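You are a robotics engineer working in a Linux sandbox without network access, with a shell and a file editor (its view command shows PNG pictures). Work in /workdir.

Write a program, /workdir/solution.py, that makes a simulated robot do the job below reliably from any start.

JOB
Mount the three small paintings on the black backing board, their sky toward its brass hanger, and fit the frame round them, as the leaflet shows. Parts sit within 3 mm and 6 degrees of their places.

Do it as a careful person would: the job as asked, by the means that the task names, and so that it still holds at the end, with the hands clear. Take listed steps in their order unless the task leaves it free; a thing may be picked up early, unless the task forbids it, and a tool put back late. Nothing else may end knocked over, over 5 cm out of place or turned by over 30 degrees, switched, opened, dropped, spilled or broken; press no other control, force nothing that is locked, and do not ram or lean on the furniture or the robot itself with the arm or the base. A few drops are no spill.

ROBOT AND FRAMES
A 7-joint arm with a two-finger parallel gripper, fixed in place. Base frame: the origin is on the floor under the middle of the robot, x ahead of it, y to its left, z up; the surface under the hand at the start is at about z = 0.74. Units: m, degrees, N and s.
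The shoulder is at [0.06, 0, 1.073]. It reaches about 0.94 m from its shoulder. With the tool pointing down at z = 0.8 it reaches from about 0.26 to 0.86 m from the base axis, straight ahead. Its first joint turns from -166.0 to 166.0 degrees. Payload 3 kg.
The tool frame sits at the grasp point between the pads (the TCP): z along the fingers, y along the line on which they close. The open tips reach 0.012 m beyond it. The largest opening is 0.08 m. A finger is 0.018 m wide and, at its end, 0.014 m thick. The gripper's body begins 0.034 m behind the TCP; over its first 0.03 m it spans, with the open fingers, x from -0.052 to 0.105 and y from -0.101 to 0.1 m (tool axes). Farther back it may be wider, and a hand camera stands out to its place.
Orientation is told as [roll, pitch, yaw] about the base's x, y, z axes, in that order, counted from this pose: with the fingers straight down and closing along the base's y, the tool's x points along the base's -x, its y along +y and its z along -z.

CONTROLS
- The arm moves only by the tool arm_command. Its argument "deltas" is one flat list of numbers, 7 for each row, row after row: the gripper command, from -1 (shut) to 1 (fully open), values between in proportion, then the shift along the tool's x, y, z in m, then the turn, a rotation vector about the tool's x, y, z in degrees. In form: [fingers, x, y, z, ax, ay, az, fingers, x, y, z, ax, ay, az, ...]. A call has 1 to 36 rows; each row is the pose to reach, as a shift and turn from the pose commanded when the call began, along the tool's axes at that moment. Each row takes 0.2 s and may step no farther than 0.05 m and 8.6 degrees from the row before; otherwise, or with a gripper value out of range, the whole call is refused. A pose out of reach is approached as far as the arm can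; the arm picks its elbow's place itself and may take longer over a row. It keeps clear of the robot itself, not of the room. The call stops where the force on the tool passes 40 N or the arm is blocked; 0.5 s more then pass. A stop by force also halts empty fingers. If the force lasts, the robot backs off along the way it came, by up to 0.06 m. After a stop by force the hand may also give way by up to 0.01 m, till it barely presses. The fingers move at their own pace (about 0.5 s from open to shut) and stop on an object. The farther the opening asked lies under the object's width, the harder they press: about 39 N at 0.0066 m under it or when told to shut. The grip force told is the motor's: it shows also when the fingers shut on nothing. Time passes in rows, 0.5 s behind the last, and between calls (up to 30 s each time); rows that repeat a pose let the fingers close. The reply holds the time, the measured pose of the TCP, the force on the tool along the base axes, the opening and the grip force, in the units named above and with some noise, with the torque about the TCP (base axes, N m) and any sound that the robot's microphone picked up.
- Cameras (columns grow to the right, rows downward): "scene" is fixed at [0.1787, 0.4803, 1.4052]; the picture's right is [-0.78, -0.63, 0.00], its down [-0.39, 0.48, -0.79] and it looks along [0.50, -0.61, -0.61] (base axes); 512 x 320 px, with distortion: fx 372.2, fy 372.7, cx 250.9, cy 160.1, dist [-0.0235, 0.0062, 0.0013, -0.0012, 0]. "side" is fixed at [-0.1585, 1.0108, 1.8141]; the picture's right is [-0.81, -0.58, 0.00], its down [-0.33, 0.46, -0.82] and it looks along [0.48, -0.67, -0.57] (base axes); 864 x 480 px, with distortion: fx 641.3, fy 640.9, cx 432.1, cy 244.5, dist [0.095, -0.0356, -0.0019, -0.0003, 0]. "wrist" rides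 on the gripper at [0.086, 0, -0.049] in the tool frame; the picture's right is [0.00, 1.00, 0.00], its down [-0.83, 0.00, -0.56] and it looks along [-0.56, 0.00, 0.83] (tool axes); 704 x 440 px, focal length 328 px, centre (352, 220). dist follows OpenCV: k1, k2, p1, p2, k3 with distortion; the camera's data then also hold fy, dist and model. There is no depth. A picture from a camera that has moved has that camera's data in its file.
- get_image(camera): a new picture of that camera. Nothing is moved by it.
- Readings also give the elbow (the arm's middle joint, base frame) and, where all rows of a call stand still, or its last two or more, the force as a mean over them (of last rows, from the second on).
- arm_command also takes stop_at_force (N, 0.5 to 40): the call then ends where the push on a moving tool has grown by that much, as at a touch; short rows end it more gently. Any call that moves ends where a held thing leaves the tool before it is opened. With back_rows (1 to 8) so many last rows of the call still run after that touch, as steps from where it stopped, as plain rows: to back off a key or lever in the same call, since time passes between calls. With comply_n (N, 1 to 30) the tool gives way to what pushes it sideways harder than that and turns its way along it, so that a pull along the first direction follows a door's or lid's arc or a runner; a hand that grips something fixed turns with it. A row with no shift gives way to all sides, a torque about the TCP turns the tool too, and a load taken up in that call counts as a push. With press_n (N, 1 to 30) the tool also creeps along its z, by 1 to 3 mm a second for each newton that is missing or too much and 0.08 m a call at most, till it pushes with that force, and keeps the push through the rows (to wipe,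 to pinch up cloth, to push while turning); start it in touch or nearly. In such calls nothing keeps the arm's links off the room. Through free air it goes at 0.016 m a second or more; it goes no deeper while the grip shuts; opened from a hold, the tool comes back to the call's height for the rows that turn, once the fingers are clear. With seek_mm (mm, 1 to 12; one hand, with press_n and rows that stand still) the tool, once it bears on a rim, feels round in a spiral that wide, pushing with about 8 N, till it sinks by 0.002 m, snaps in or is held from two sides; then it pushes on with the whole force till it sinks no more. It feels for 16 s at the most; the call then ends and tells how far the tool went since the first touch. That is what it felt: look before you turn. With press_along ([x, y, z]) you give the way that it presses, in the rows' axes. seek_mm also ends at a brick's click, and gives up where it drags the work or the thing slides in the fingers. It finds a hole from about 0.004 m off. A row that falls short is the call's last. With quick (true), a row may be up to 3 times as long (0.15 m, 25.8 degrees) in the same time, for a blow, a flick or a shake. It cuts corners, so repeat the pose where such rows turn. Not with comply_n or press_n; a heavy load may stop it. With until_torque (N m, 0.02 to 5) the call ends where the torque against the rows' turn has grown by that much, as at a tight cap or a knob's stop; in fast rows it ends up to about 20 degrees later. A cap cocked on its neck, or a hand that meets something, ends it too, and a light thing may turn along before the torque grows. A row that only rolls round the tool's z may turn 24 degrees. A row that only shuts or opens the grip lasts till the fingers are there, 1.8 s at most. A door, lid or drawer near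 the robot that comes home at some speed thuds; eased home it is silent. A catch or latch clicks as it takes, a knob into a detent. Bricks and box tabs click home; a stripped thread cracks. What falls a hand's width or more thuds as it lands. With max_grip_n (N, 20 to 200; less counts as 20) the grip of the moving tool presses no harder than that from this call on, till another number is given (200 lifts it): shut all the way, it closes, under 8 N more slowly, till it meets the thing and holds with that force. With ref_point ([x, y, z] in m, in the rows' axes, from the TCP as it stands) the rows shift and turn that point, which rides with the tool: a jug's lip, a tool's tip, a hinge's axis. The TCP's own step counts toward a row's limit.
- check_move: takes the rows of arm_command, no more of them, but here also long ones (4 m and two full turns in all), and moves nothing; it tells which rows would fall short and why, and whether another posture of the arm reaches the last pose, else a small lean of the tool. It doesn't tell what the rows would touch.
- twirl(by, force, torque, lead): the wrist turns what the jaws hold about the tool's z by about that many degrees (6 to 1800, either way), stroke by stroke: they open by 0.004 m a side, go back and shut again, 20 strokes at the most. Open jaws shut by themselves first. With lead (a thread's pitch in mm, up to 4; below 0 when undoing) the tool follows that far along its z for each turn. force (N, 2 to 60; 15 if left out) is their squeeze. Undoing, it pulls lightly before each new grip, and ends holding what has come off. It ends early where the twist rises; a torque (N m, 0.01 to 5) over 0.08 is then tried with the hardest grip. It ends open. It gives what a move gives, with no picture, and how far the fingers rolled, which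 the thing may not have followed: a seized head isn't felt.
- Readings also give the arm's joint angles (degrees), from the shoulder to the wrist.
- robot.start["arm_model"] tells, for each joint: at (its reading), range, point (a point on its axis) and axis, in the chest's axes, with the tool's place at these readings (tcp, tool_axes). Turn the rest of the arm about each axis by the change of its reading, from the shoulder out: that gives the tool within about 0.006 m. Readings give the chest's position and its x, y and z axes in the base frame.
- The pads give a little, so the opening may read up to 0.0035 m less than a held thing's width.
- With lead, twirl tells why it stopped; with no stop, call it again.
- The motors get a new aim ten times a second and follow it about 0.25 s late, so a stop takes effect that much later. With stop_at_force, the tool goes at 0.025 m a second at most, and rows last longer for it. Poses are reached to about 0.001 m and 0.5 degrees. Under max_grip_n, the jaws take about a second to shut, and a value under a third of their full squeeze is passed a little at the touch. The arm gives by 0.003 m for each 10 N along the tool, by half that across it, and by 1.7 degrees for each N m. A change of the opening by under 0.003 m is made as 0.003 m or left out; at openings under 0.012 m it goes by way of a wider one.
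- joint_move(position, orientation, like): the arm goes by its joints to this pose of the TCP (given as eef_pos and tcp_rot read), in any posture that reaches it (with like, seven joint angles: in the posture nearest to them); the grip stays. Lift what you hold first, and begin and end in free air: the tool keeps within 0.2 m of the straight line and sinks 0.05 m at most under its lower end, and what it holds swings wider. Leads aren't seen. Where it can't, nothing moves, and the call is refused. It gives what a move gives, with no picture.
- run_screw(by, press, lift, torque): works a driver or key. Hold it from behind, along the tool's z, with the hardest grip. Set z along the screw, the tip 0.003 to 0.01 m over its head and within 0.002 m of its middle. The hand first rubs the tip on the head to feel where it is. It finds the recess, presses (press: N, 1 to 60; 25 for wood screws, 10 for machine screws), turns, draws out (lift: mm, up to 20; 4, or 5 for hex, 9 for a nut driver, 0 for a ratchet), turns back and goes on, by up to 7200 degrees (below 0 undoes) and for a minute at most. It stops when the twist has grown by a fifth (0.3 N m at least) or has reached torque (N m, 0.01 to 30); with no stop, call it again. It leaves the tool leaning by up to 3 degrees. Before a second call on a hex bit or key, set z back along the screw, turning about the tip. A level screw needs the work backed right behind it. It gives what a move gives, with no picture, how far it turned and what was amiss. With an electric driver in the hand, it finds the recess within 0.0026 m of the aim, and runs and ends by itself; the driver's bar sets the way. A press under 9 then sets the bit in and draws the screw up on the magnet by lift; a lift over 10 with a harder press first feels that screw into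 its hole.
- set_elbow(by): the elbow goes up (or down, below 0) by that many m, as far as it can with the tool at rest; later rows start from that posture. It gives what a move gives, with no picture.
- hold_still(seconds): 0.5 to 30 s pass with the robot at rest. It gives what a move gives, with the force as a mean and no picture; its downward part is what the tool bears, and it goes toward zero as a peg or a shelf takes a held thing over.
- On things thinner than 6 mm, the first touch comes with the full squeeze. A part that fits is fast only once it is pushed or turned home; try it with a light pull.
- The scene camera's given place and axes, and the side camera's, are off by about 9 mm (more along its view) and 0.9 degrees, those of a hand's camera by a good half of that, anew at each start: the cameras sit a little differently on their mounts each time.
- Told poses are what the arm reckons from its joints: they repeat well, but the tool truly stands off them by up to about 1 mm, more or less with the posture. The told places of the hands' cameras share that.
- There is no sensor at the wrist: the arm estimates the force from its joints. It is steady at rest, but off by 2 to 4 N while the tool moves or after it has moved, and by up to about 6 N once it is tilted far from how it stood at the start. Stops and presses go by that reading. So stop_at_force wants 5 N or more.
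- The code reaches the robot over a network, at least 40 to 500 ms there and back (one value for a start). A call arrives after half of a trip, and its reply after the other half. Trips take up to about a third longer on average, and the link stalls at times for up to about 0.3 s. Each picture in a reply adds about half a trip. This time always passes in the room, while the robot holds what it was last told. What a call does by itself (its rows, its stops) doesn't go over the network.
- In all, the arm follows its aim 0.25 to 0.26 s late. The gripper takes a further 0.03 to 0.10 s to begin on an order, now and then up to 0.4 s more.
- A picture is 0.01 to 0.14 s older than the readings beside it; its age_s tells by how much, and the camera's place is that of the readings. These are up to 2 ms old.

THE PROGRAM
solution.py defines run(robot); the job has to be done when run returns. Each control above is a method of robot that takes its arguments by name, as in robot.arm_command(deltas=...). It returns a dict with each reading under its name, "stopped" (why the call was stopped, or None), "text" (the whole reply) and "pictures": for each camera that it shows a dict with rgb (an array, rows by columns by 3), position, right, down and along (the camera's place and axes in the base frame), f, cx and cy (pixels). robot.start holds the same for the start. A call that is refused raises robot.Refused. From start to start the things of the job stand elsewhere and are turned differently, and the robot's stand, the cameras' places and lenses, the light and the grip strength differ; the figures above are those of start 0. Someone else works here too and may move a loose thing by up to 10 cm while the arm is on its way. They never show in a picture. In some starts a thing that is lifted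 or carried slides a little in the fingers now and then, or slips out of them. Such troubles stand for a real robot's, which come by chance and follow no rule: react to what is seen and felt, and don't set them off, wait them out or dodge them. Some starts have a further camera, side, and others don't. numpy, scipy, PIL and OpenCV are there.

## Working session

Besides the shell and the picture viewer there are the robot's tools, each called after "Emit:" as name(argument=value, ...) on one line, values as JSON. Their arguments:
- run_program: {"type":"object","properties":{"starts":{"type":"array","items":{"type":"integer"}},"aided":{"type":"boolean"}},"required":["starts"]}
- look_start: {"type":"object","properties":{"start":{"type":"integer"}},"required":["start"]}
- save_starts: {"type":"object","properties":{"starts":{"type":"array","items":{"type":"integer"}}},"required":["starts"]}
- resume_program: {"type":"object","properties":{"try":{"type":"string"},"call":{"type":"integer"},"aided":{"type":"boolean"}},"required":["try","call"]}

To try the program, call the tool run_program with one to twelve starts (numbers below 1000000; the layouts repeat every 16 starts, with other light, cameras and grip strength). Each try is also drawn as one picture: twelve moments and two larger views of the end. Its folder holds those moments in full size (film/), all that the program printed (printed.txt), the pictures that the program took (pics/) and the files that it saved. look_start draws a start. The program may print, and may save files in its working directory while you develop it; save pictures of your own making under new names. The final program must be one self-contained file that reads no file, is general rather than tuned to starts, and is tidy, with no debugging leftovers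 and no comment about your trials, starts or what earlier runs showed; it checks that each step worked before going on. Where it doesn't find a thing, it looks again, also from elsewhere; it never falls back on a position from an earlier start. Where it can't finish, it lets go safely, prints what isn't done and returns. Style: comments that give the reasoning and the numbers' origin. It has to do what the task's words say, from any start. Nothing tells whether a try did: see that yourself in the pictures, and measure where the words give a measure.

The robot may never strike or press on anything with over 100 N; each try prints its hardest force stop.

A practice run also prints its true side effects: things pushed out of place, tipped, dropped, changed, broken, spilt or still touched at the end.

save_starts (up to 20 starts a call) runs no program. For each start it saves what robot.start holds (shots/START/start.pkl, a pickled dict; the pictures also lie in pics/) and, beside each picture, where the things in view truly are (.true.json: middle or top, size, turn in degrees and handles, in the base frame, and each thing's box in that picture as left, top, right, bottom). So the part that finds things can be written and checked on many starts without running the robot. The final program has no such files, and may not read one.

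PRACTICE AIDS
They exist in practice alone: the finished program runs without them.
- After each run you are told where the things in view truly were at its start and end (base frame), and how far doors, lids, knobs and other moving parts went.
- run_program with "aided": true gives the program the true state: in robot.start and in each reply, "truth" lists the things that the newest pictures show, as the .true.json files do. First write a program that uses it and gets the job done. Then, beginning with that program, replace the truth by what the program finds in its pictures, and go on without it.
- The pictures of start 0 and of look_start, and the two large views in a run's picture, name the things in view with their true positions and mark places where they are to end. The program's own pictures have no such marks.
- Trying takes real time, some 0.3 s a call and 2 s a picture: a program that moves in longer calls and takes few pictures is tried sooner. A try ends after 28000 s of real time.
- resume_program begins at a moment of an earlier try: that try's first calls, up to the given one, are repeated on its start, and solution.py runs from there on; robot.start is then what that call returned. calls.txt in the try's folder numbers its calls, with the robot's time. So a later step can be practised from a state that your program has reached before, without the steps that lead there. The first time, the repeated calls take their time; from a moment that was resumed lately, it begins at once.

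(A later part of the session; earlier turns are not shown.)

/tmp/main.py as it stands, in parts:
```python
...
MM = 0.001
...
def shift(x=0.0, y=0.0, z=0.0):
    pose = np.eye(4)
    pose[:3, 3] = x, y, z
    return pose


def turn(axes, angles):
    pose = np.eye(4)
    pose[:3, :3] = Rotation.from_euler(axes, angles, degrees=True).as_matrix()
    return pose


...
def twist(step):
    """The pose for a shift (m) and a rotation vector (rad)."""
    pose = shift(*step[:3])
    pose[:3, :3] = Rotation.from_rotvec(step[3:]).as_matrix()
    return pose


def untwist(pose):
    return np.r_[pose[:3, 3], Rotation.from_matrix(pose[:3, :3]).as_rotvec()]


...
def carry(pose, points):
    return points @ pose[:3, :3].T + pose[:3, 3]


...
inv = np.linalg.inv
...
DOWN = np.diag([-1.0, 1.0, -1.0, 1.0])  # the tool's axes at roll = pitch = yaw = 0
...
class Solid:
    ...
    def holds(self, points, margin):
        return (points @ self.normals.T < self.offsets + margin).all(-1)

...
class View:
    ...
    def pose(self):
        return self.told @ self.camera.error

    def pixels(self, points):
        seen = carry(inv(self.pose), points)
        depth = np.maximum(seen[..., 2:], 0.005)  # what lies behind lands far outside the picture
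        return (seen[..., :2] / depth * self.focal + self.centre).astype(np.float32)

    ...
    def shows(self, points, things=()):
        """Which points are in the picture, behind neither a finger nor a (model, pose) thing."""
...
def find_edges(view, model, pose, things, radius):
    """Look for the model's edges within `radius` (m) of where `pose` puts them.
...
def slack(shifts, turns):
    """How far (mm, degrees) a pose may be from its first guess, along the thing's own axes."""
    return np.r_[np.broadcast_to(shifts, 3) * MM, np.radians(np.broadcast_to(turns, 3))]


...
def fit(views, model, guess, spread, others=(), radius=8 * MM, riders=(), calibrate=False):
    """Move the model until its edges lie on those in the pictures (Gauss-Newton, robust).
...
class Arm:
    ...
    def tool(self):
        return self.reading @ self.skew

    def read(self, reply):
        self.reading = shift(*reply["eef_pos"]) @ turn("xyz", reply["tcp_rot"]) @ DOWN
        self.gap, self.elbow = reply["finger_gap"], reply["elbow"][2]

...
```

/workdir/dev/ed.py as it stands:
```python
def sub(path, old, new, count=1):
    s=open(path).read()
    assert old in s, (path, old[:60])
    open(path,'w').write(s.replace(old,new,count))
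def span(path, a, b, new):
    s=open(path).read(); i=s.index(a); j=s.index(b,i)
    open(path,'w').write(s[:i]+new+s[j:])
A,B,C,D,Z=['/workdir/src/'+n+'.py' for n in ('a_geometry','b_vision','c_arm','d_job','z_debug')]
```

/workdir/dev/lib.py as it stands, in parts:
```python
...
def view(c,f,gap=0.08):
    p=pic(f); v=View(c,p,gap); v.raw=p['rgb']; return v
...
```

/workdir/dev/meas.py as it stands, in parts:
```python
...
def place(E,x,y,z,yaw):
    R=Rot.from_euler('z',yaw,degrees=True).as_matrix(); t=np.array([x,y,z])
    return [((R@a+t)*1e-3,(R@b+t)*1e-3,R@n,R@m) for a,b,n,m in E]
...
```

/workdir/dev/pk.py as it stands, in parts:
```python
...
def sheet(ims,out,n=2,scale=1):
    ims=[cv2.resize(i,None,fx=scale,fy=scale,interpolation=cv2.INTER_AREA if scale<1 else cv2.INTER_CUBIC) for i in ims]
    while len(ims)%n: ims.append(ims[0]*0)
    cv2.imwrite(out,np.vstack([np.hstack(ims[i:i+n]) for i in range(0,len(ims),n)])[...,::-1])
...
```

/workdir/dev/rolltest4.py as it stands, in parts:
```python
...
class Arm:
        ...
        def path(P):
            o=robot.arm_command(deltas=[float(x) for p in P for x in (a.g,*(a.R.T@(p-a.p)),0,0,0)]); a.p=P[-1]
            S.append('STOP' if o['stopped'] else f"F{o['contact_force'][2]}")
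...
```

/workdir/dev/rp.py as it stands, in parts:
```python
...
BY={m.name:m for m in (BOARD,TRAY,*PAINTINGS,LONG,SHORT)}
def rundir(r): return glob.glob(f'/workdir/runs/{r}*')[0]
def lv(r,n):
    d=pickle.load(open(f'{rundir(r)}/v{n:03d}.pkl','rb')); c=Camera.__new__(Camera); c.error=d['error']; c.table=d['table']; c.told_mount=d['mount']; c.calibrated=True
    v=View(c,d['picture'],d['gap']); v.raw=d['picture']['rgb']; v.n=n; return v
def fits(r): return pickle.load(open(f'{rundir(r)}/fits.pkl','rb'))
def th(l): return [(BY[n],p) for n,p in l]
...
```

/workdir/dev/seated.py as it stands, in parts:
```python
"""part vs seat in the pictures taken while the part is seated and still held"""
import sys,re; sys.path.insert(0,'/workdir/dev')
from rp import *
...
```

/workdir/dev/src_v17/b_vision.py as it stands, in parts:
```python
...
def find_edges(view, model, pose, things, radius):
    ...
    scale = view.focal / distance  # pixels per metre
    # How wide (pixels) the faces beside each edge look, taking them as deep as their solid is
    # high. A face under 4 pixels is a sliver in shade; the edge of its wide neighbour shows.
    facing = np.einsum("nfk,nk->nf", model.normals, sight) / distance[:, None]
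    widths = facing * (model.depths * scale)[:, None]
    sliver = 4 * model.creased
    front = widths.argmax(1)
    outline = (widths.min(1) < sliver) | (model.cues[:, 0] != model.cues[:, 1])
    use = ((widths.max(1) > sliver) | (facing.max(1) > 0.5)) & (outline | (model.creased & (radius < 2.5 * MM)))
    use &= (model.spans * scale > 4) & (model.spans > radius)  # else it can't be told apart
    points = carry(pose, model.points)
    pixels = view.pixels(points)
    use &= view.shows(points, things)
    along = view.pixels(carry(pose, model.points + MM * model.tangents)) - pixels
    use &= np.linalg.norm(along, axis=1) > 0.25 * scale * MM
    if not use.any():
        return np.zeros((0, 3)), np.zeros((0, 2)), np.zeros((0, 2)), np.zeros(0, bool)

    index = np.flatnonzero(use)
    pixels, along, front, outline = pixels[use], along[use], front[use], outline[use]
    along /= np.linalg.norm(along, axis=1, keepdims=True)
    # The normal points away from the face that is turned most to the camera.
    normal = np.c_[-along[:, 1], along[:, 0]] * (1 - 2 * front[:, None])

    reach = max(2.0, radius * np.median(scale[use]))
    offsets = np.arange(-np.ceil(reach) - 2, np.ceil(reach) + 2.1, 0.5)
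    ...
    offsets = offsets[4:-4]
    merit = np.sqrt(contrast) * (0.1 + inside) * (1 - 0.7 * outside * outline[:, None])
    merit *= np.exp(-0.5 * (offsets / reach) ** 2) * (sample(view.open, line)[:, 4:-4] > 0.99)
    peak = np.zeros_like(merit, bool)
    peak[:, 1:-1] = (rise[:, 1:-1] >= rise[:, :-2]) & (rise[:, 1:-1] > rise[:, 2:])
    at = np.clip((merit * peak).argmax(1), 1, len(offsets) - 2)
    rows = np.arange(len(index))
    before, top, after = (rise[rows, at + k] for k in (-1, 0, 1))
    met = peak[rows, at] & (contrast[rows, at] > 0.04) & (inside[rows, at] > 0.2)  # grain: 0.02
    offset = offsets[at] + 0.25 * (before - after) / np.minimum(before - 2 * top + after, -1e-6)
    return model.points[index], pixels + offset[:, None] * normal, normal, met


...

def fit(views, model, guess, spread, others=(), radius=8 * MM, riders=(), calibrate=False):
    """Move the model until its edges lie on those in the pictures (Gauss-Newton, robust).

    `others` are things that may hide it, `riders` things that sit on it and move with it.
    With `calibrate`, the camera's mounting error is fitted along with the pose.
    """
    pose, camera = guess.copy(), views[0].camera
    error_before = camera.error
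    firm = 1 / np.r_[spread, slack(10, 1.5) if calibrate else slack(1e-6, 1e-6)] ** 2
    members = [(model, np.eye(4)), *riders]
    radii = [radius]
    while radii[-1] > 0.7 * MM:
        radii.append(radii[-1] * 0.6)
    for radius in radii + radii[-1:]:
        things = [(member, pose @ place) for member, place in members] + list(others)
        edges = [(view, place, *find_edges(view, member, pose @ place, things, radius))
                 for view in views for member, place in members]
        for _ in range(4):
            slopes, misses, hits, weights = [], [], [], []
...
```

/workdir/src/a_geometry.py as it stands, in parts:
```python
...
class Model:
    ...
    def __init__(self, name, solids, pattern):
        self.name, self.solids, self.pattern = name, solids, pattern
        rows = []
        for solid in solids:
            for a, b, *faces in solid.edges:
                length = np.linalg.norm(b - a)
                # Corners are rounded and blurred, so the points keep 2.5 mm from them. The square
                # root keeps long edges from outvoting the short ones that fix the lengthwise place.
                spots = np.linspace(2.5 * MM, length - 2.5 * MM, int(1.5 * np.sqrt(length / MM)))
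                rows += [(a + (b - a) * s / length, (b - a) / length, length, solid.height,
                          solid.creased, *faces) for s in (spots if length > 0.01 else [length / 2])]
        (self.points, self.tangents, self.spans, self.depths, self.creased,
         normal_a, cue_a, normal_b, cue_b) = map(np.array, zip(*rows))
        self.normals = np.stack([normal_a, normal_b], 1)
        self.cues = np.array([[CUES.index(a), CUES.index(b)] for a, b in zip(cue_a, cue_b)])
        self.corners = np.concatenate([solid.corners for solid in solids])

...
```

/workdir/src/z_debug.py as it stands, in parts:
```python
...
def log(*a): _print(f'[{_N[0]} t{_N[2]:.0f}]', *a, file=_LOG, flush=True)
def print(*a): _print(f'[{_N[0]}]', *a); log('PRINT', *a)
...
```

```bash
cd /workdir && cp -r src dev/src_v24 && cat > /tmp/e.py <<'E'
import sys; sys.path.insert(0,'/workdir/dev')
from ed import *
span(A,"                # Corners are rounded and blurred","        self.normals = np.stack([normal_a",'''                # Corners are rounded and blurred, so the points keep off them. The square root
                # keeps long edges from outvoting the short ones that fix the lengthwise place.
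                margin = min(2.5 * MM, 0.4 * length)
                count = int(1.5 * np.sqrt(length / MM)) if length > 10 * MM else 1
                rows += [(a + (b - a) * spot / length, i % 4 == 2, (b - a) / length, length,
                          solid.height, solid.creased, *faces)
                         for i, spot in enumerate(np.linspace(margin, length - margin, 4 * count + 1))]
        (self.points, self.sparse, self.tangents, self.spans, self.depths, self.creased,
         normal_a, cue_a, normal_b, cue_b) = map(np.array, zip(*rows))
''')
sub(B,"    use = ((widths.max(1) > sliver) | (facing.max(1) > 0.5)) & (outline | (model.creased & (radius < 2.5 * MM)))\n",
"""    use = (widths.max(1) > sliver) | (facing.max(1) > 0.5)
    use &= outline | (model.creased & (radius < 2.5 * MM))
    use &= model.sparse | (distance.min() < 0.15)  # from afar, every fourth point is enough
""")
E
python /tmp/e.py && cat > dev/holds.py <<'E'
import sys,re; sys.path.insert(0,'/workdir/dev')
from rp import *
def rel(T): u = untwist(T); return f'{np.round(u[:3]*1e3,1)} {np.round(np.degrees(u[3:]),1)}'
def H(hold): return rel(inv(hold) @ DOWN @ (turn('z', 180) if hold[0, 0] > 0 else np.eye(4)))
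def seqs(runs):
    for r in runs:
        F=fits(r); L=open(rundir(r)+'/log.txt').read().split('\n'); seq=[]
        for l in L+['> take']:
            if '> take' in l:
                if seq: yield r,seq
                seq=[]
            m=re.match(r'\[(\d+) .*< measure_hold (.*) part',l)
            if m: n=int(m[1]); seq.append((n,[f for f in F if f['call']==n][0],m[2]))
def squared(hold,nom):
    s=untwist(hold@inv(nom))*(1,0,1,0,1,0); return twist(s)@nom
if __name__=='__main__':
  t0=time.time()
  for r,seq in seqs(sys.argv[1:]):
    nom=None
    for n,f,old in seq:
        v=lv(r,n); M=BY[f['model']]; oth=th(f['others'])
        if nom is None: nom=hold=inv(v.tool)@f['guess']
        c=nom[1,:3]**2; spread=slack(5-4*c,.4+5.6*c); h=squared(hold,nom)
        first=fit([v],M,v.tool@h,spread,oth,3*MM)
        fs=[first]+[fit([v],M,v.tool@shift(x*MM,0,z*MM)@turn('y',s)@h,spread,oth,5*MM) for x in (0,-4,4,-10,10,-17,17) for z in (0,4) for s in (0,-5,5,-11,11,-18,18)]
        b=max(fs,key=lambda f:f.hits*f.share)
        riv=[g for g in fs if np.linalg.norm(carry(g.pose,M.corners)-carry(b.pose,M.corners),axis=1).max()>2.5*MM]
        g=max(riv,key=lambda f:f.hits*f.share) if riv else b
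        hold=inv(v.tool)@b.pose
        print(r[4:],n,M.name[:5],f'first {first.share:.2f} best {b.share:.2f} {b.hits} f/b {first.hits*first.share/b.hits/b.share:.2f} rival {g.share:.2f} {g.hits*g.share/b.hits/b.share:.2f}',H(hold),'| old',old)
  print(time.time()-t0)
E
(python dev/holds.py 024_start33 024_start37 023_start37 > /tmp/h1.txt & python dev/holds.py 024_start39 024_start40 023_start38 023_start47 > /tmp/h2.txt; wait); cat /tmp/h1.txt /tmp/h2.txt > /tmp/h.txt; wc -l /tmp/h.txt; awk '$7<0.8 || $10<0.93 || $13>0.85' /tmp/h.txt | cut -c1-175; tail -1 /tmp/h1.txt
```

```text
263 /tmp/h.txt
start33 77 sunse first 0.88 best 0.93 99 f/b 0.96 rival 0.66 0.92 [15.   1.4 13.6] [ 0.2 -0.7 -0. ] | old [15.5  1.2 14.2] [-0.1 -0.   0.5]
start33 79 sunse first 0.89 best 0.92 103 f/b 0.92 rival 0.68 0.96 [15.1  1.3 13.9] [ 0.1 -0.2  0.2] | old [15.1  1.2 13.9] [-0.1 -0.3  0.5]
start33 84 sunse first 0.89 best 0.93 103 f/b 0.92 rival 0.67 0.73 [15.1  1.3 13.8] [ 0.1 -0.6  0.2] | old [15.1  1.3 13.8] [-0.1 -0.6  0.6]
start33 110 saili first 1.00 best 1.00 144 f/b 1.00 rival 0.82 0.88 [-8.3 -1.2 16.2] [-0.1 -1.6  0.1] | old [-8.3 -1.2 16.2] [-0.1 -1.6  0.1]
start33 112 saili first 1.00 best 1.00 144 f/b 1.00 rival 0.81 0.87 [-8.3 -1.1 16.2] [-0.1 -1.7  0.1] | old [-8.3 -1.1 16.2] [-0.1 -1.7  0.1]
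start33 115 saili first 0.97 best 0.99 75 f/b 0.97 rival 0.91 0.89 [-8.3 -1.2 16.2] [-0.1 -1.6  0.2] | old [-8.2 -1.2 16.1] [-0.1 -1.6  0.2]
start33 136 long  first 0.94 best 0.95 163 f/b 0.99 rival 0.92 0.90 [-53.6  -1.4  27.7] [0.7 0.5 0.3] | old [-53.6  -1.4  28. ] [1.2 0.1 0.3]
start33 190 long  first 0.79 best 0.80 152 f/b 0.98 rival 0.82 0.96 [52.6  1.2 29.9] [-0.2  4.5  0.4] | old [52.8  1.4 27.1] [0.6 1.5 0.2]
start33 192 long  first 0.79 best 0.80 152 f/b 0.98 rival 0.67 0.98 [52.6  1.2 29.9] [-0.1  4.5  0.4] | old [52.6  1.2 29.8] [0.  4.5 0.4]
start33 194 long  first 0.79 best 0.80 153 f/b 0.98 rival 0.65 0.89 [52.6  1.2 30. ] [-0.2  4.6  0.4] | old [52.6  1.2 29.9] [-0.2  4.4  0.4]
start33 196 long  first 0.81 best 0.82 155 f/b 0.99 rival 0.83 1.00 [52.6  1.2 29.9] [-0.1  4.4  0.4] | old [52.6  1.2 29.8] [-0.2  4.3  0.4]
start33 199 long  first 0.80 best 0.87 153 f/b 0.86 rival 0.85 0.95 [52.8  1.3 28.2] [0.8 2.4 0.2] | old [52.8  1.3 28.3] [1.2 2.5 0.3]
start33 202 long  first 0.76 best 0.66 176 f/b 0.93 rival 0.80 0.97 [56.1  0.5 34.8] [ 0.9 10.7  1.2] | old [52.7  1.2 28.6] [1.9 3.  0.3]
start33 204 long  first 0.77 best 0.81 142 f/b 0.98 rival 0.77 0.98 [52.8  1.3 28.2] [1.  2.1 0.2] | old [52.7  1.2 28.5] [2.8 2.7 0.2]
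start33 207 long  first 0.74 best 0.65 161 f/b 0.90 rival 0.78 0.99 [61.6  0.6 34.3] [0.2 9.3 1. ] | old [60.  -0.2 35.4] [3.9 9.8 1.3]
start33 287 long  first 0.82 best 0.83 119 f/b 0.93 rival 0.83 0.98 [-107.4   -1.2   32.6] [  1.5 -16.6  -0.6] | old [-107.1   -1.4   32.5] [  2.5 -17.1  -0.5]
start33 289 long  first 0.81 best 0.82 113 f/b 0.96 rival 0.80 0.99 [-108.4   -0.8   33.4] [  1.2 -17.4  -0.3] | old [-106.9   -1.8   32.6] [  3.8 -17.1  -0.6]
start33 291 long  first 0.82 best 0.81 115 f/b 0.97 rival 0.82 0.97 [-107.9   -0.9   33.1] [  1.2 -17.1  -0.4] | old [-106.9   -1.9   32.7] [  4.3 -17.5  -0.4]
start33 294 long  first 0.83 best 0.83 116 f/b 0.99 rival 0.84 0.99 [-108.    -1.    33.1] [  1.2 -17.1  -0.4] | old [-106.8   -1.9   32.6] [  4.  -17.2  -0.4]
start33 322 short first 0.87 best 0.90 161 f/b 0.95 rival 0.89 1.00 [ 0.4 -1.2 23.6] [0.7 5.8 0.4] | old [-0.4 -1.3 28.4] [0.3 0.2 0.2]
start33 325 short first 0.97 best 0.99 148 f/b 0.95 rival 0.86 0.86 [ 0.4 -1.3 28.6] [0.  1.3 0.3] | old [-0.6 -1.3 28.2] [0.4 0.3 0.2]
start33 347 short first 0.87 best 0.88 182 f/b 0.99 rival 0.89 0.90 [ 0.  -1.3 28.4] [0.6 0.3 0.1] | old [ 0.1 -1.3 28.3] [0.7 0.3 0.1]
start33 349 short first 0.93 best 0.93 194 f/b 1.00 rival 0.91 0.86 [ 0.1 -1.3 28.4] [0.6 0.2 0.1] | old [ 0.1 -1.3 28.3] [0.8 0.2 0.2]
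start33 351 short first 0.90 best 0.96 167 f/b 0.94 rival 0.91 0.96 [ 0.7 -1.2 22.9] [0.8 6.4 0.2] | old [ 0.3 -1.3 28.4] [ 0.7 -0.2  0.2]
start37 244 long  first 0.94 best 0.94 189 f/b 0.99 rival 0.71 0.93 [-53.2   0.3  29.7] [-0.1 -0.2 -0.1] | old [-53.1   0.3  29.5] [-0.3  0.1 -0.1]
start37 246 long  first 0.94 best 0.95 190 f/b 0.98 rival 0.95 0.98 [-53.3   0.2  29.7] [-0.2 -0.1 -0.1] | old [-53.2   0.2  29.5] [-0.3  0.  -0.1]
start37 248 long  first 0.98 best 0.98 197 f/b 1.00 rival 0.93 0.87 [-53.2   0.1  29.6] [-0.1 -0.3 -0.1] | old [-53.2   0.1  29.5] [-0.2 -0.2 -0.1]
start37 289 long  first 0.93 best 0.94 184 f/b 0.98 rival 0.95 0.99 [-53.6   0.2  27.9] [ 0.  -0.5  0.1] | old [-53.5   0.2  28. ] [ 0.3 -0.4  0.1]
start37 291 long  first 0.97 best 0.97 191 f/b 0.98 rival 0.82 0.87 [-53.4   0.2  27.9] [ 0.3 -0.7  0.1] | old [-53.4   0.2  27.9] [ 0.4 -0.7  0.1]
start37 293 long  first 0.98 best 0.98 191 f/b 0.99 rival 0.95 0.88 [-53.4   0.2  27.7] [ 0.3 -0.5  0.1] | old [-53.4   0.2  27.9] [ 0.5 -0.7  0.1]
start37 296 long  first 0.93 best 0.94 185 f/b 0.97 rival 0.89 0.86 [-53.4   0.2  27.7] [ 0.3 -0.8  0. ] | old [-53.4   0.2  27.8] [ 0.4 -0.9  0.1]
start37 321 short first 0.97 best 0.98 189 f/b 0.99 rival 0.87 0.87 [-0.8 -0.3 28.2] [-0.1  0.4  0.1] | old [-0.8 -0.3 28.2] [-0.1  0.5  0.1]
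start37 324 short first 0.93 best 0.98 158 f/b 0.90 rival 0.81 0.67 [-0.3 -0.3 28.1] [ 0.1 -0.4  0.2] | old [-0.  -0.3 28.3] [-0.3 -0.5  0.2]
start37 134 long  first 0.94 best 0.94 187 f/b 0.99 rival 0.90 0.87 [-53.1   0.2  29.2] [ 0.2 -0.1 -0.1] | old [-53.1   0.2  29.3] [ 0.1 -0.1 -0.1]
start37 136 long  first 0.96 best 0.97 194 f/b 0.97 rival 0.95 0.91 [-53.2   0.1  29.4] [ 0.2 -0.2 -0.1] | old [-53.3   0.1  29.6] [ 0.2 -0.3 -0.1]
start37 138 long  first 0.99 best 1.00 199 f/b 0.99 rival 0.88 0.88 [-53.2   0.1  29.1] [ 0.2 -0.2 -0.1] | old [-53.2   0.   29.3] [ 0.4 -0.4 -0.1]
start37 162 long  first 0.94 best 0.96 186 f/b 0.97 rival 0.95 0.96 [-52.7   0.2  28. ] [ 0.4  0.2 -0.1] | old [-52.7   0.1  28.2] [ 0.5  0.2 -0.1]
start37 164 long  first 0.96 best 0.96 189 f/b 1.00 rival 0.93 0.90 [-52.9   0.2  28.1] [ 0.1 -0.3 -0.1] | old [-52.9   0.2  28.3] [ 0.4 -0.5 -0.1]
start37 194 short first 0.98 best 0.98 187 f/b 1.00 rival 0.87 0.87 [-0.6 -0.2 28.2] [-0.3  0.5 -0.1] | old [-0.6 -0.2 28.3] [-0.3  0.5 -0.1]
308.1407949924469
start39 94 saili first 1.00 best 1.00 56 f/b 1.00 rival 1.00 0.93 [-7.9  1.1 15.5] [ 0.2  0.4 -0.3] | old [-7.9  1.2 10.5] [ 0.4 10.  -0. ]
start39 145 long  first 0.97 best 0.97 157 f/b 1.00 rival 0.96 0.96 [-52.5   1.1  28.7] [-0.1 -0.1 -0.2] | old [-52.5   1.1  28.6] [-0.3  0.  -0.3]
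start39 147 long  first 0.80 best 0.90 132 f/b 0.88 rival 0.80 0.94 [-53.7   1.5  22.3] [0.7 4.9 0. ] | old [-52.9   1.1  29.2] [-0.2 -3.1 -0.2]
start39 149 long  first 0.82 best 0.90 134 f/b 0.92 rival 0.89 0.94 [-53.4   1.3  24.5] [ 0.9  2.3 -0. ] | old [-53.    1.1  29.1] [-0.4 -2.9 -0.1]
start39 151 long  first 0.91 best 0.93 151 f/b 0.97 rival 0.95 0.95 [-52.9   1.1  29.1] [-0.2 -3.  -0.2] | old [-52.9   1.1  29.1] [-0.3 -2.9 -0.1]
start39 175 long  first 0.98 best 0.98 160 f/b 0.99 rival 0.97 0.96 [-53.5   1.1  29.3] [-0.4 -0.4 -0.4] | old [-53.5   1.1  29.2] [-0.5 -0.3 -0.4]
start39 179 long  first 0.99 best 0.99 161 f/b 1.00 rival 0.94 0.87 [-53.5   1.1  29.3] [-0.4 -0.7 -0.4] | old [-53.5   1.1  29.1] [-0.8 -0.4 -0.4]
start39 181 long  first 0.98 best 0.99 161 f/b 0.98 rival 0.95 0.89 [-53.5   1.1  29.3] [-0.4 -0.6 -0.4] | old [-53.5   1.1  29. ] [-0.8 -0.3 -0.4]
start39 205 short first 0.99 best 0.99 183 f/b 0.99 rival 0.99 1.00 [-1.   1.  29.1] [-0.5 -1.5 -0.4] | old [-0.4  1.1 28.4] [-0.6  0.8 -0.3]
start39 209 short first 0.91 best 0.91 169 f/b 0.97 rival 0.89 0.90 [-0.5  1.  28.3] [-0.5 -1.1 -0.3] | old [-0.1  1.1 27.9] [-0.6  0.3 -0.3]
start39 211 short first 0.97 best 0.98 161 f/b 0.91 rival 0.96 0.92 [ 0.8  1.5 23.2] [-0.2  5.7  0.4] | old [ 0.3  1.1 27.2] [-0.8  1.8 -0.2]
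start39 214 short first 1.00 best 1.00 131 f/b 0.92 rival 0.99 0.95 [-0.3  0.9 29. ] [-0.4 -1.  -0.3] | old [ 0.1  1.1 27.7] [-0.5  1.2 -0.2]
start39 235 short first 1.00 best 1.00 189 f/b 1.00 rival 0.99 0.99 [ 0.   1.2 29. ] [-0.5  0.4  0.1] | old [-0.   1.2 29.1] [-0.6  0.3  0.1]
start39 237 short first 0.99 best 0.99 188 f/b 0.98 rival 0.99 0.98 [-0.6  1.1 29.6] [-0.6 -1.6 -0.1] | old [ 0.   1.2 29. ] [-0.5  0.3  0. ]
start39 239 short first 0.98 best 0.99 164 f/b 0.99 rival 0.98 0.99 [-0.7  1.1 30. ] [-0.5 -2.  -0.1] | old [-0.   1.2 29. ] [-0.4  0.3  0.1]
start39 242 short first 0.98 best 0.98 130 f/b 0.97 rival 0.96 0.96 [-0.3  1.1 28.9] [-0.2  0.5  0.1] | old [-0.3  1.1 29. ] [-0.2  0.4  0.1]
start40 94 saili first 1.00 best 1.00 70 f/b 1.00 rival 0.94 0.86 [-7.5  0.7 15.2] [-0.1 -0.2 -0.1] | old [-7.4  0.7 14.8] [0.2 0.4 0.3]
start40 102 saili first 1.00 best 1.00 53 f/b 0.98 rival 1.00 0.98 [-7.6  0.7 15.2] [-0.1 -0.1 -0.1] | old [-7.4  0.8 13.1] [0.3 3.9 0.4]
start40 112 saili first 1.00 best 1.00 74 f/b 1.00 rival 0.95 0.88 [-7.5  0.7 15.1] [-0.1 -0.1 -0.1] | old [-7.4  0.8 14.8] [0.2 0.4 0.4]
start40 120 saili first 1.00 best 1.00 54 f/b 0.98 rival 1.00 0.98 [-7.5  0.7 15.2] [-0.1 -0.  -0.1] | old [-7.4  0.8 13.1] [0.4 3.8 0.5]
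start40 130 saili first 0.98 best 0.87 98 f/b 0.62 rival 1.00 0.65 [-9.8  0.6 -0.1] [-0.1 27.9 -0.1] | old [-9.7  0.8 -0.1] [ 0.5 27.7  0.4]
start40 135 saili first 0.81 best 1.00 115 f/b 0.62 rival 0.83 0.65 [-7.5  0.6 14.7] [-0.   1.1  0.1] | old [-12.3   0.7  -6.9] [ 0.6 38.1  0.3]
start40 162 saili first 1.00 best 1.00 49 f/b 1.00 rival 1.00 0.98 [-7.9  0.7 14.9] [ 0.   0.1 -0.1] | old [-11.6   0.8  -2.7] [ 0.2 32.9 -0.2]
start40 192 saili first 1.00 best 1.00 54 f/b 0.98 rival 1.00 0.94 [-8.   0.8 16. ] [-0.2  0.8  0.1] | old [-9.   0.8 11.8] [  0.1 -11.3   0.4]
start40 222 saili first 1.00 best 1.00 53 f/b 0.96 rival 1.00 0.98 [-7.8  0.7 15.6] [-0.   0.6  0. ] | old [-7.8  0.9  9.7] [ 0.5 11.9  0.5]
start40 252 saili first 1.00 best 1.00 52 f/b 0.98 rival 1.00 0.96 [-7.7  0.7 15.7] [-0.1  0.6 -0. ] | old [-7.7  0.8 15.5] [0.1 0.9 0.2]
start40 273 long  first 0.99 best 0.99 160 f/b 0.99 rival 0.99 0.97 [-53.5   0.7  29.9] [-0.2 -0.4  0.1] | old [-53.1   0.6  29.5] [0.1 0.2 0.1]
start40 275 long  first 0.81 best 0.92 141 f/b 0.81 rival 0.82 0.83 [-53.6   0.8  24.8] [0.9 5.5 0.3] | old [-53.3   0.5  30.1] [ 0.1 -0.4  0. ]
start40 277 long  first 0.99 best 0.99 158 f/b 0.99 rival 0.95 0.87 [-53.3   0.6  29.9] [ 0.2 -0.3  0.1] | old [-53.3   0.6  29.9] [ 0.2 -0.3  0. ]
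start40 280 long  first 0.99 best 1.00 161 f/b 0.98 rival 0.98 0.93 [-53.3   0.5  29.9] [ 0.2 -0.4  0.1] | old [-53.3   0.6  29.8] [ 0.2 -0.3  0.1]
start40 301 long  first 1.00 best 1.00 160 f/b 1.00 rival 1.00 0.96 [-53.    0.7  30. ] [-0.2 -0.6 -0.1] | old [-53.    0.7  29.7] [-0.4 -0.4 -0.1]
start40 303 long  first 0.94 best 0.94 151 f/b 0.98 rival 0.95 0.96 [-53.1   0.7  30. ] [-0.5 -0.7 -0.1] | old [-53.    0.7  30. ] [-0.4 -0.7 -0.1]
start40 305 long  first 0.93 best 0.93 149 f/b 0.99 rival 0.94 0.98 [-53.    0.7  29.9] [-0.4 -0.6 -0.1] | old [-53.    0.7  29.8] [-0.5 -0.5 -0.1]
start40 308 long  first 0.88 best 0.89 142 f/b 0.98 rival 0.85 0.88 [-53.    0.7  29.8] [-0.2 -0.5 -0. ] | old [-53.    0.7  29.7] [-0.3 -0.4 -0. ]
start40 329 short first 0.93 best 0.94 168 f/b 0.96 rival 0.91 0.94 [ 0.3  0.6 28.3] [-0.1  0.1  0.1] | old [ 0.4  0.6 28.1] [-0.2  0.3  0.1]
start40 332 short first 0.92 best 0.92 165 f/b 1.00 rival 0.89 0.93 [-0.3  0.6 29.1] [-0.1 -1.2 -0. ] | old [-0.3  0.6 29.1] [-0.1 -1.1  0. ]
start40 334 short first 0.94 best 0.96 146 f/b 0.95 rival 0.93 1.00 [-0.4  0.6 29.1] [-0.2 -1.3  0. ] | old [-0.4  0.5 29.4] [-0.2 -1.5 -0. ]
start40 337 short first 1.00 best 1.00 123 f/b 1.00 rival 1.00 0.94 [ 0.3  0.5 29.2] [-0.2 -0.9  0.1] | old [ 0.3  0.5 29.3] [-0.2 -1.1  0.1]
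start40 363 short first 1.00 best 1.00 108 f/b 1.00 rival 1.00 0.99 [-9.7 -0.5 23.7] [  0.4 -43.3   0.7] | old [-9.7 -0.5 23.6] [  0.5 -43.5   0.7]
start40 367 short first 1.00 best 1.00 109 f/b 0.99 rival 1.00 1.00 [-9.6 -0.7 25.9] [  0.3 -39.9   0.4] | old [-9.8 -0.7 25.1] [  0.6 -41.6   0.3]
start40 386 short first 0.97 best 0.98 175 f/b 0.97 rival 0.97 0.97 [-0.3  0.6 28.8] [-0.  -1.9 -0. ] | old [ 0.3  0.6 28.2] [0.1 0.2 0. ]
start40 388 short first 0.97 best 0.97 173 f/b 0.98 rival 0.97 0.98 [-0.2  0.6 28.6] [ 0.  -1.6  0. ] | old [ 0.4  0.6 27.9] [0.2 0.3 0.1]
start40 390 short first 0.97 best 0.98 168 f/b 0.87 rival 0.97 0.88 [ 0.6  0.7 26.2] [0.6 2.3 0.3] | old [ 0.4  0.6 27.7] [0.2 0.4 0.2]
start40 393 short first 0.96 best 0.95 121 f/b 0.98 rival 0.94 0.97 [ 1.7  0.6 28.1] [-0.1  0.2  0.2] | old [ 1.7  0.6 28. ] [0.2 0.4 0.2]
start38 139 long  first 0.52 best 0.77 175 f/b 0.37 rival 0.78 1.00 [-43.5  -0.6  37.6] [-0.4 -6.5 -0.9] | old [-43.6  -0.6  37.6] [-0.3 -7.  -1.1]
start38 143 long  first 0.98 best 0.81 172 f/b 0.86 rival 0.78 0.99 [-43.4  -0.4  37. ] [-0.7 -6.  -0.9] | old [-41.    0.3  31.9] [-0.9 -1.5 -0.3]
start38 161 long  first 0.99 best 0.99 172 f/b 0.99 rival 0.79 0.93 [-53.4   0.4  28.7] [ 0.9 -0.2 -0.3] | old [-53.4   0.4  28.6] [ 0.9 -0.2 -0.3]
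start38 163 long  first 0.80 best 0.77 181 f/b 0.81 rival 0.81 0.83 [-57.2  -0.5  33.6] [ 1.5 -6.1 -1.1] | old [-53.5   0.4  28.7] [ 0.8 -0.3 -0.3]
start38 165 long  first 0.98 best 0.98 172 f/b 0.98 rival 0.81 0.88 [-53.6   0.5  28.5] [ 0.5  0.1 -0.2] | old [-53.6   0.5  28.6] [ 0.8 -0.2 -0.2]
start38 189 long  first 0.94 best 0.94 165 f/b 0.99 rival 0.74 0.87 [-53.7   0.5  29.1] [-0.  -0.1  0. ] | old [-53.7   0.5  28.9] [-0.3  0.2  0. ]
start38 191 long  first 0.90 best 0.91 162 f/b 0.97 rival 0.74 0.91 [-53.8   0.5  29.3] [-0.3 -0.4 -0. ] | old [-53.8   0.5  29.2] [-0.5 -0.1 -0. ]
start38 193 long  first 0.88 best 0.88 155 f/b 0.99 rival 0.73 0.99 [-53.8   0.5  29.2] [-0.3 -0.3 -0. ] | old [-53.8   0.6  28.9] [-0.6  0.1  0. ]
start38 196 long  first 0.85 best 0.89 150 f/b 0.95 rival 0.86 0.98 [-53.9   0.8  26.8] [0.6 2.4 0.2] | old [-53.7   0.6  28.8] [-0.6 -0.  -0. ]
start38 221 short first 0.93 best 0.94 178 f/b 0.99 rival 0.91 0.95 [-0.   0.6 28.6] [-0.6 -0.4 -0.1] | old [ 0.1  0.6 28.6] [-1.  -0.4 -0.1]
start47 117 long  first 0.94 best 0.94 154 f/b 1.00 rival 0.95 0.97 [-53.1   0.4  28. ] [ 0.1  0.1 -0.1] | old [-53.1   0.4  28.1] [ 0.1 -0.  -0.1]
start47 119 long  first 0.77 best 0.88 129 f/b 0.86 rival 0.87 0.99 [-54.    0.9  21. ] [0.8 8.2 0.2] | old [-53.5   0.7  23.1] [ 1.2  5.2 -0. ]
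start47 123 long  first 0.90 best 0.96 153 f/b 0.91 rival 0.95 0.99 [-52.    0.6  26.2] [ 0.4  2.3 -0.1] | old [-53.2   0.4  28.6] [ 0.5 -0.5 -0.2]
start47 141 long  first 0.94 best 0.95 156 f/b 0.96 rival 0.95 0.99 [-53.1   0.4  28.3] [ 0.5  0.6 -0.1] | old [-53.1   0.4  28.3] [ 0.5  0.6 -0.2]
start47 143 long  first 0.81 best 0.81 133 f/b 0.99 rival 0.78 0.87 [-53.1   0.3  28.3] [ 0.5  0.5 -0.2] | old [-53.    0.3  28.5] [ 0.7  0.3 -0.2]
start47 145 long  first 0.93 best 0.96 155 f/b 0.95 rival 0.96 0.97 [-53.1   0.4  27.8] [ 0.4  0.8 -0.1] | old [-53.1   0.4  28.2] [ 0.7  0.4 -0.1]
start47 169 long  first 0.98 best 0.99 165 f/b 0.98 rival 0.98 0.96 [-53.2   0.5  29.4] [-0.  -0.  -0.1] | old [-53.    0.4  29.4] [ 0.3  0.1 -0.2]
start47 171 long  first 0.96 best 0.98 162 f/b 0.98 rival 0.96 0.96 [-53.3   0.5  29.4] [-0.2 -0.3 -0.2] | old [-53.3   0.4  29.7] [ 0.2 -0.6 -0.2]
start47 173 long  first 0.96 best 0.97 161 f/b 0.99 rival 0.98 1.00 [-53.3   0.4  29.5] [-0.1 -0.3 -0.2] | old [-53.3   0.5  29.4] [-0.2 -0.2 -0.2]
start47 176 long  first 0.92 best 0.93 154 f/b 0.97 rival 0.88 0.86 [-53.2   0.5  29.1] [-0.1 -0.5 -0.2] | old [-53.2   0.4  29.3] [-0.  -0.6 -0.2]
start47 197 short first 0.91 best 0.91 177 f/b 0.99 rival 0.90 0.87 [-0.5 -0.6 28.3] [ 0.5 -0.1 -0.2] | old [-0.5 -0.6 28.2] [ 0.6 -0.1 -0.3]
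start47 201 short first 0.97 best 0.98 168 f/b 0.97 rival 0.98 0.99 [-0.9 -0.3 23.5] [ 0.9 -5.4 -0.6] | old [-0.4 -0.6 28.3] [ 0.4 -0.1 -0.3]
start47 204 short first 0.98 best 0.99 136 f/b 0.94 rival 0.98 0.86 [-0.4 -0.6 28.3] [ 0.2  0.1 -0.3] | old [-1.3 -0.6 28.3] [ 0.1 -0.5 -0.4]
start47 233 short first 0.87 best 0.91 61 f/b 0.92 rival 0.33 0.38 [  0.  -12.   12.8] [89.8 -0.2 -0.5] | old [ -0.1 -12.4  13. ] [89.9  0.6 -0. ]
start47 268 short first 0.93 best 0.97 168 f/b 0.92 rival 0.93 0.94 [-0.4 -0.4 24.8] [ 1.1 -4.3 -0.5] | old [ 0.3 -0.7 28.1] [ 1.1  1.  -0.2]
511.45755219459534
308.1407949924469
```

```bash
cd /workdir && cat > /tmp/o.py <<'E'
import sys; sys.path.insert(0,'/workdir/dev')
from holds import *
ims=[]
for r,n in (('024_start33',196),('024_start39',147),('024_start40',275),('023_start47',119),('023_start38',163),('023_start47',143)):
    F=fits(r); f=[f for f in F if f['call']==n][0]; v=lv(r,n); M=BY[f['model']]; oth=th(f['others'])
    g=fit([v],M,f['guess'],slack((3,1,1),(.4,3,.4)),oth,2*MM)
    print(r,n,g.hits,round(g.share,2),H(inv(v.tool)@g.pose))
    im=cv2.resize(v.raw,None,fx=3,fy=3,interpolation=cv2.INTER_CUBIC)
    P,px,nn,met=find_edges(v,M,g.pose,[(M,g.pose)]+oth,.6*MM); uv=v.pixels(carry(g.pose,P)); miss=((uv-px)*nn).sum(1)
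    sc=v.focal/carry(inv(v.pose)@g.pose,P)[:,2]
    for a,k,e,s in zip(uv,met,miss,sc):
        cv2.circle(im,tuple(int(x) for x in ((a+.5)*3-.5)*16),30,(255,0,0) if not k else (0,255,0) if abs(e)<max(1,.6*MM*s) else (255,0,255),-1,cv2.LINE_AA,4)
    ims.append(im[:700,750:1350])
sheet(ims,'/tmp/a.png',3,.9)
E
python /tmp/o.py
```

```text
024_start33 196 154 0.81 [52.6  1.2 29.8] [-0.2  4.4  0.4]
024_start39 147 130 0.81 [-53.    1.1  28.8] [-0.6 -2.6 -0.2]
024_start40 275 130 0.82 [-53.3   0.5  29.9] [-0.  -0.2  0. ]
023_start47 119 131 0.8 [-53.2   0.4  28.3] [ 0.2 -0.3 -0.1]
023_start38 163 141 0.82 [-53.6   0.4  28.6] [ 0.7 -0.2 -0.3]
023_start47 143 131 0.8 [-53.1   0.3  28.4] [ 0.7  0.4 -0.2]
```

View /tmp/a.png

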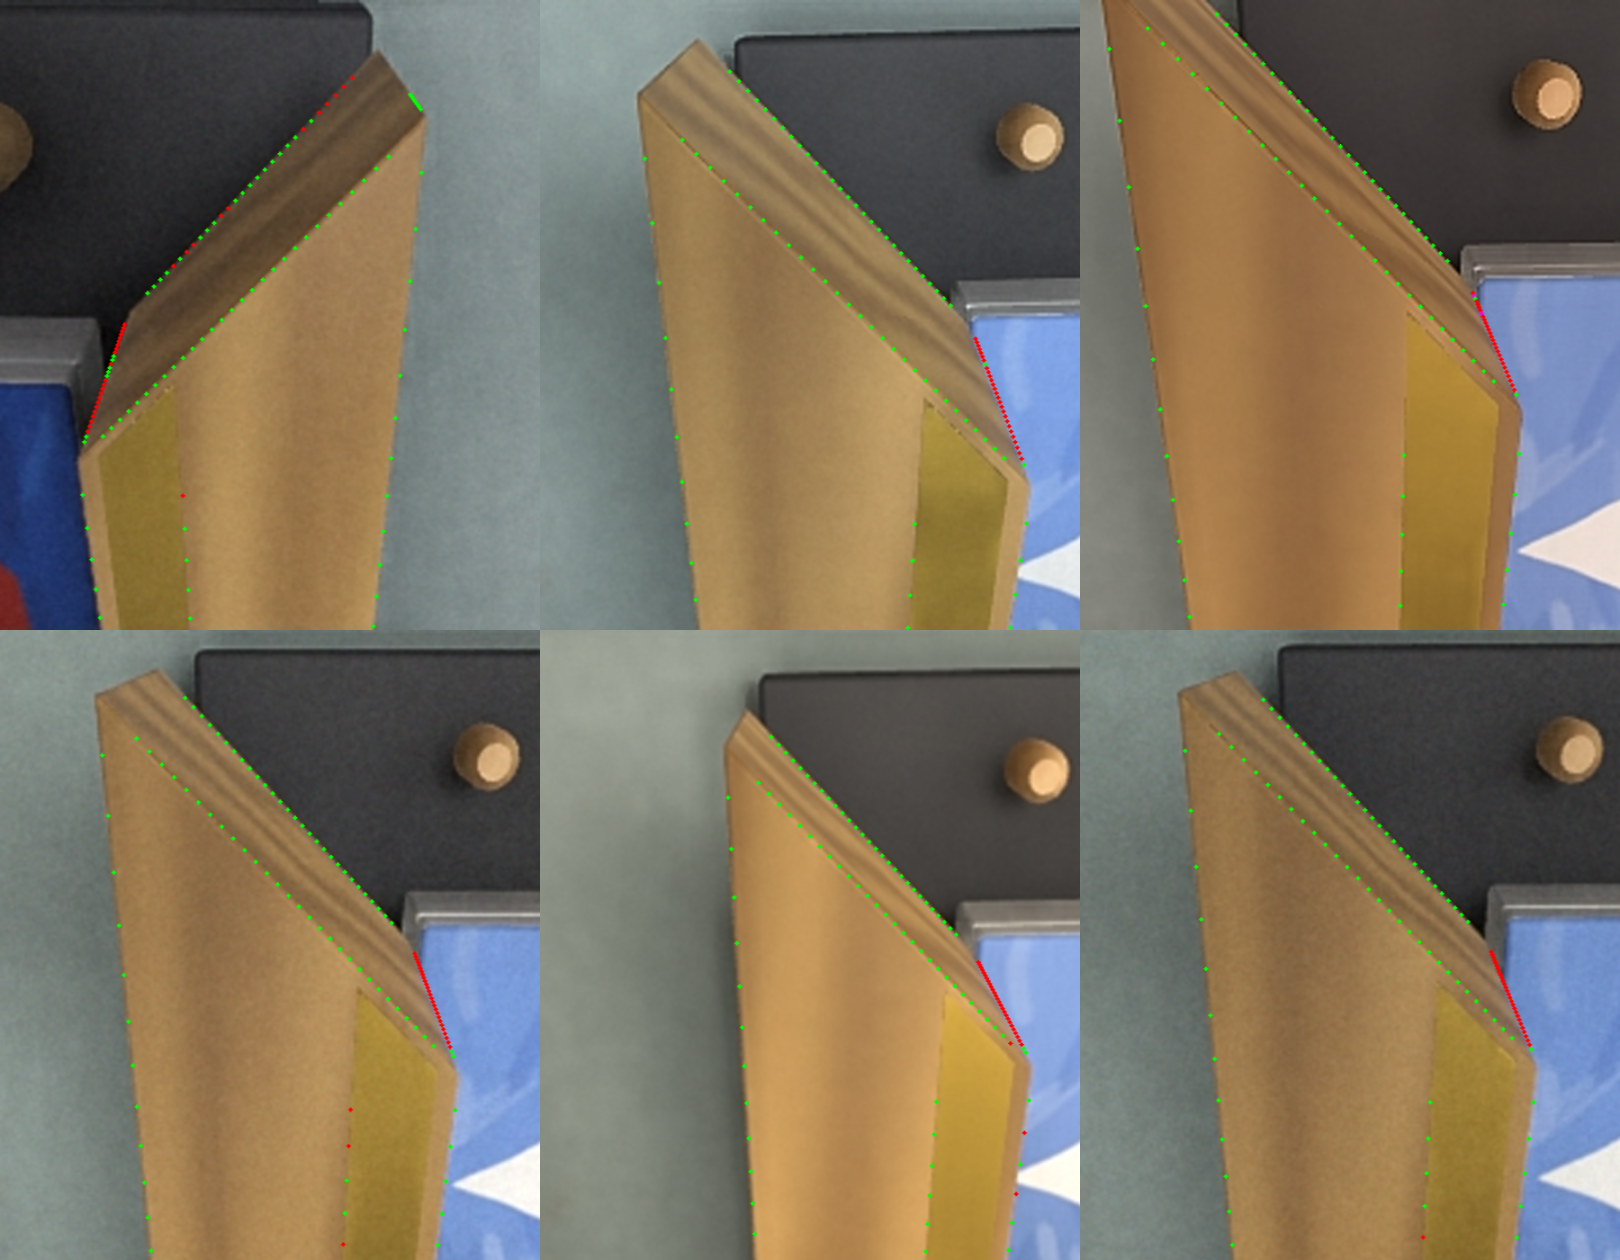

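```bash
cd /workdir && cat > /tmp/e.py <<'E'
import sys; sys.path.insert(0,'/workdir/dev')
from ed import *
span(A,"                margin = min(2.5 * MM","        self.normals = np.stack([normal_a",'''                margin = min(2.5 * MM, 0.4 * length)
                count = 4 * int(1.5 * np.sqrt(length / MM)) if length > 10 * MM else 4
                spots, pitch = np.linspace(margin, length - margin, count + 1, retstep=True)
                rows += [(a + (b - a) * spot / length, rank, pitch, (b - a) / length, length,
                          solid.height, solid.creased, *faces) for rank, spot in enumerate(spots)]
        (self.points, self.ranks, self.pitches, self.tangents, self.spans, self.depths,
         self.creased, normal_a, cue_a, normal_b, cue_b) = map(np.array, zip(*rows))
''')
span(B,"    use &= model.sparse","    if not use.any():",'''    use &= (model.spans * scale > 4) & (model.spans > radius)  # else it can't be told apart
    points = carry(pose, model.points)
    pixels = view.pixels(points)
    along = view.pixels(carry(pose, model.points + MM * model.tangents)) - pixels
    stretch = np.linalg.norm(along, axis=1) / MM  # pixels per metre along the edge
    stride = np.minimum(8 // (model.pitches * stretch + 1e-6) + 1, 4)  # some 8 pixels apart
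    use &= (stretch > 0.25 * scale) & (model.ranks % stride == stride // 2)
    use[use] = view.shows(points[use], things)
''')
sub(B,"""    met = peak[rows, at] & (contrast[rows, at] > 0.04) & (inside[rows, at] > 0.2)  # grain: 0.02
""","""    # Strong colours bleed across an edge by 2 pixels or so. Wood grain has a contrast of 0.02.
    coloured = np.maximum(inside[rows, at], inside[rows, np.maximum(at - 3, 0)]) > 0.2
    met = peak[rows, at] & coloured & (contrast[rows, at] > 0.04)
""")
sub(B,"def fit(views, model, guess, spread, others=(), radius=8 * MM, riders=(), calibrate=False):",
"def fit(views, model, guess, spread, others=(), radius=8 * MM, riders=(), calibrate=False):")
sub(B,"    members = [(model, np.eye(4)), *riders]\n","    members = [(model, np.eye(4))] * bool(model) + list(riders)\n")
E
python /tmp/e.py && cat > /tmp/e2.py <<'E'
s=open('/workdir/dev/holds.py').read()
i=s.index("if __name__")
s=s[:i]+'''PADS=shift(z=7*MM)
def hfit(v,M,h,move,oth,rad):
    g=v.tool@PADS@move; f=fit([v],None,g,slack((4,1,1.5),(.4,6,.4)),oth,rad,[(M,inv(PADS)@h)])
    return f._replace(pose=f.pose@inv(PADS)@h)
if __name__=='__main__':
  t0=time.time()
  for r,seq in seqs(sys.argv[1:]):
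    nom=None
    for n,f,old in seq:
        v=lv(r,n); M=BY[f['model']]; oth=th(f['others'])
        if nom is None: nom=hold=inv(v.tool)@f['guess']
        h=squared(hold,nom)
        first=b=hfit(v,M,h,np.eye(4),oth,3*MM); note=''
        sc=lambda f:f.hits*f.share**2
        if first.share<.88:
            fs=[hfit(v,M,h,shift(x*MM,0,z*MM)@turn('y',s),oth,5*MM) for x in (0,-4,4,-10,10,-17,17) for z in (0,4) for s in (0,-5,5,-11,11,-18,18)]
            g=max(fs,key=sc); note=f'RIV {g.share:.2f} {g.hits} {sc(g)/max(sc(first),1):.2f} {H(inv(v.tool)@g.pose)}'
            if sc(g)>1.2*sc(first): b=g
        hold=inv(v.tool)@b.pose
        d=np.linalg.norm(carry(b.pose,M.corners)-carry(v.tool@h,M.corners),axis=1).max()*1e3
        print(r[4:],n,M.name[:5],f'{first.share:.2f} {first.hits} moved {d:.1f}',H(hold),'| old',old,note)
  print(time.time()-t0)
'''
open('/workdir/dev/holds.py','w').write(s)
E
python /tmp/e2.py; (python dev/holds.py 024_start33 024_start37 023_start37 023_start47 > /tmp/h1.txt & python dev/holds.py 024_start39 024_start40 023_start38 > /tmp/h2.txt; wait); cat /tmp/h1.txt /tmp/h2.txt > /tmp/h.txt; awk '$4<0.88 || $7>3' /tmp/h.txt | tr -s ' ' | cut -c6-190; tail -1 /tmp/h1.txt
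```

```text
33 136 long 0.98 89 moved 3.4 [-53.6 -1.3 27.6] [0.5 0.5 0.3] | old [-53.6 -1.4 28. ] [1.2 0.1 0.3] 
33 190 long 0.82 77 moved 9.5 [52.8 1.3 28.5] [0.4 3. 0.3] | old [52.8 1.4 27.1] [0.6 1.5 0.2] RIV 0.90 83 1.31 [52.8 1.3 28.5] [0.4 3. 0.3]
33 192 long 0.93 86 moved 6.1 [52.6 1.2 29.8] [-0.2 4.4 0.4] | old [52.6 1.2 29.8] [0. 4.5 0.4] 
33 207 long 0.90 85 moved 3.4 [52.5 1.2 29.6] [-0. 2.9 0.2] | old [60. -0.2 35.4] [3.9 9.8 1.3] 
33 287 long 0.74 26 moved 6.4 [-108.1 -0.8 32.9] [ 0.3 -17. -0.2] | old [-107.1 -1.4 32.5] [ 2.5 -17.1 -0.5] RIV 0.79 26 1.12 [-109.5 -0.4 33.8] [ 0.2 -18. 0.1]
33 289 long 0.74 25 moved 1.4 [-108.4 -0.8 33.2] [ 0.2 -17.1 -0.1] | old [-106.9 -1.8 32.6] [ 3.8 -17.1 -0.6] RIV 0.77 27 1.19 [-108.6 -0.7 33.2] [ 0.2 -17.3 -0.1]
33 291 long 0.79 26 moved 2.9 [-109.2 -0.5 33.7] [ 0.3 -17.7 0. ] | old [-106.9 -1.9 32.7] [ 4.3 -17.5 -0.4] RIV 0.79 26 1.00 [-109.1 -0.5 33.7] [ 0.3 -17.7 0. ]
33 294 long 0.82 27 moved 0.8 [-108.9 -0.6 33.6] [ 0.2 -17.7 -0.1] | old [-106.8 -1.9 32.6] [ 4. -17.2 -0.4] RIV 0.82 27 1.00 [-108.9 -0.6 33.6] [ 0.2 -17.6 -0.1]
37 216 saili 0.98 52 moved 4.2 [19.8 -0.1 19.6] [-0.3 8. -0.8] | old [19.7 -0.2 19.5] [-0.3 8. -1.1] 
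37 106 saili 0.98 52 moved 3.9 [16.3 -0.1 20.1] [ 0.2 11.5 0.1] | old [16.1 -0.2 20. ] [ 0.3 11.6 0.1] 
4513368606567
39 147 long 0.95 86 moved 10.7 [-53. 1.1 29.3] [-0.1 -3.1 -0.2] | old [-52.9 1.1 29.2] [-0.2 -3.1 -0.2] 
39 211 short 0.98 45 moved 3.6 [ 0.4 1.1 27.1] [-0.3 1.6 -0.1] | old [ 0.3 1.1 27.2] [-0.8 1.8 -0.2] 
40 58 sunse 1.00 39 moved 3.2 [15.4 -0.6 13.8] [ 0. -1.5 0. ] | old [15.3 -0.6 13.7] [ 0.1 -1.6 -0. ] 
40 363 short 1.00 49 moved 3.2 [-9.6 -0.5 24. ] [ 0.3 -42.5 0.7] | old [-9.7 -0.5 23.6] [ 0.5 -43.5 0.7] 
38 139 long 0.80 69 moved 12.5 [-40.9 0.6 29.6] [0.1 0.7 0.1] | old [-43.6 -0.6 37.6] [-0.3 -7. -1.1] RIV 0.95 81 1.66 [-40.9 0.6 29.6] [0.1 0.7 0.1]
38 143 long 0.96 81 moved 5.0 [-40.9 0.4 30.8] [-0. -0.5 -0.1] | old [-41. 0.3 31.9] [-0.9 -1.5 -0.3] 
00934791565
17.894513368606567
```

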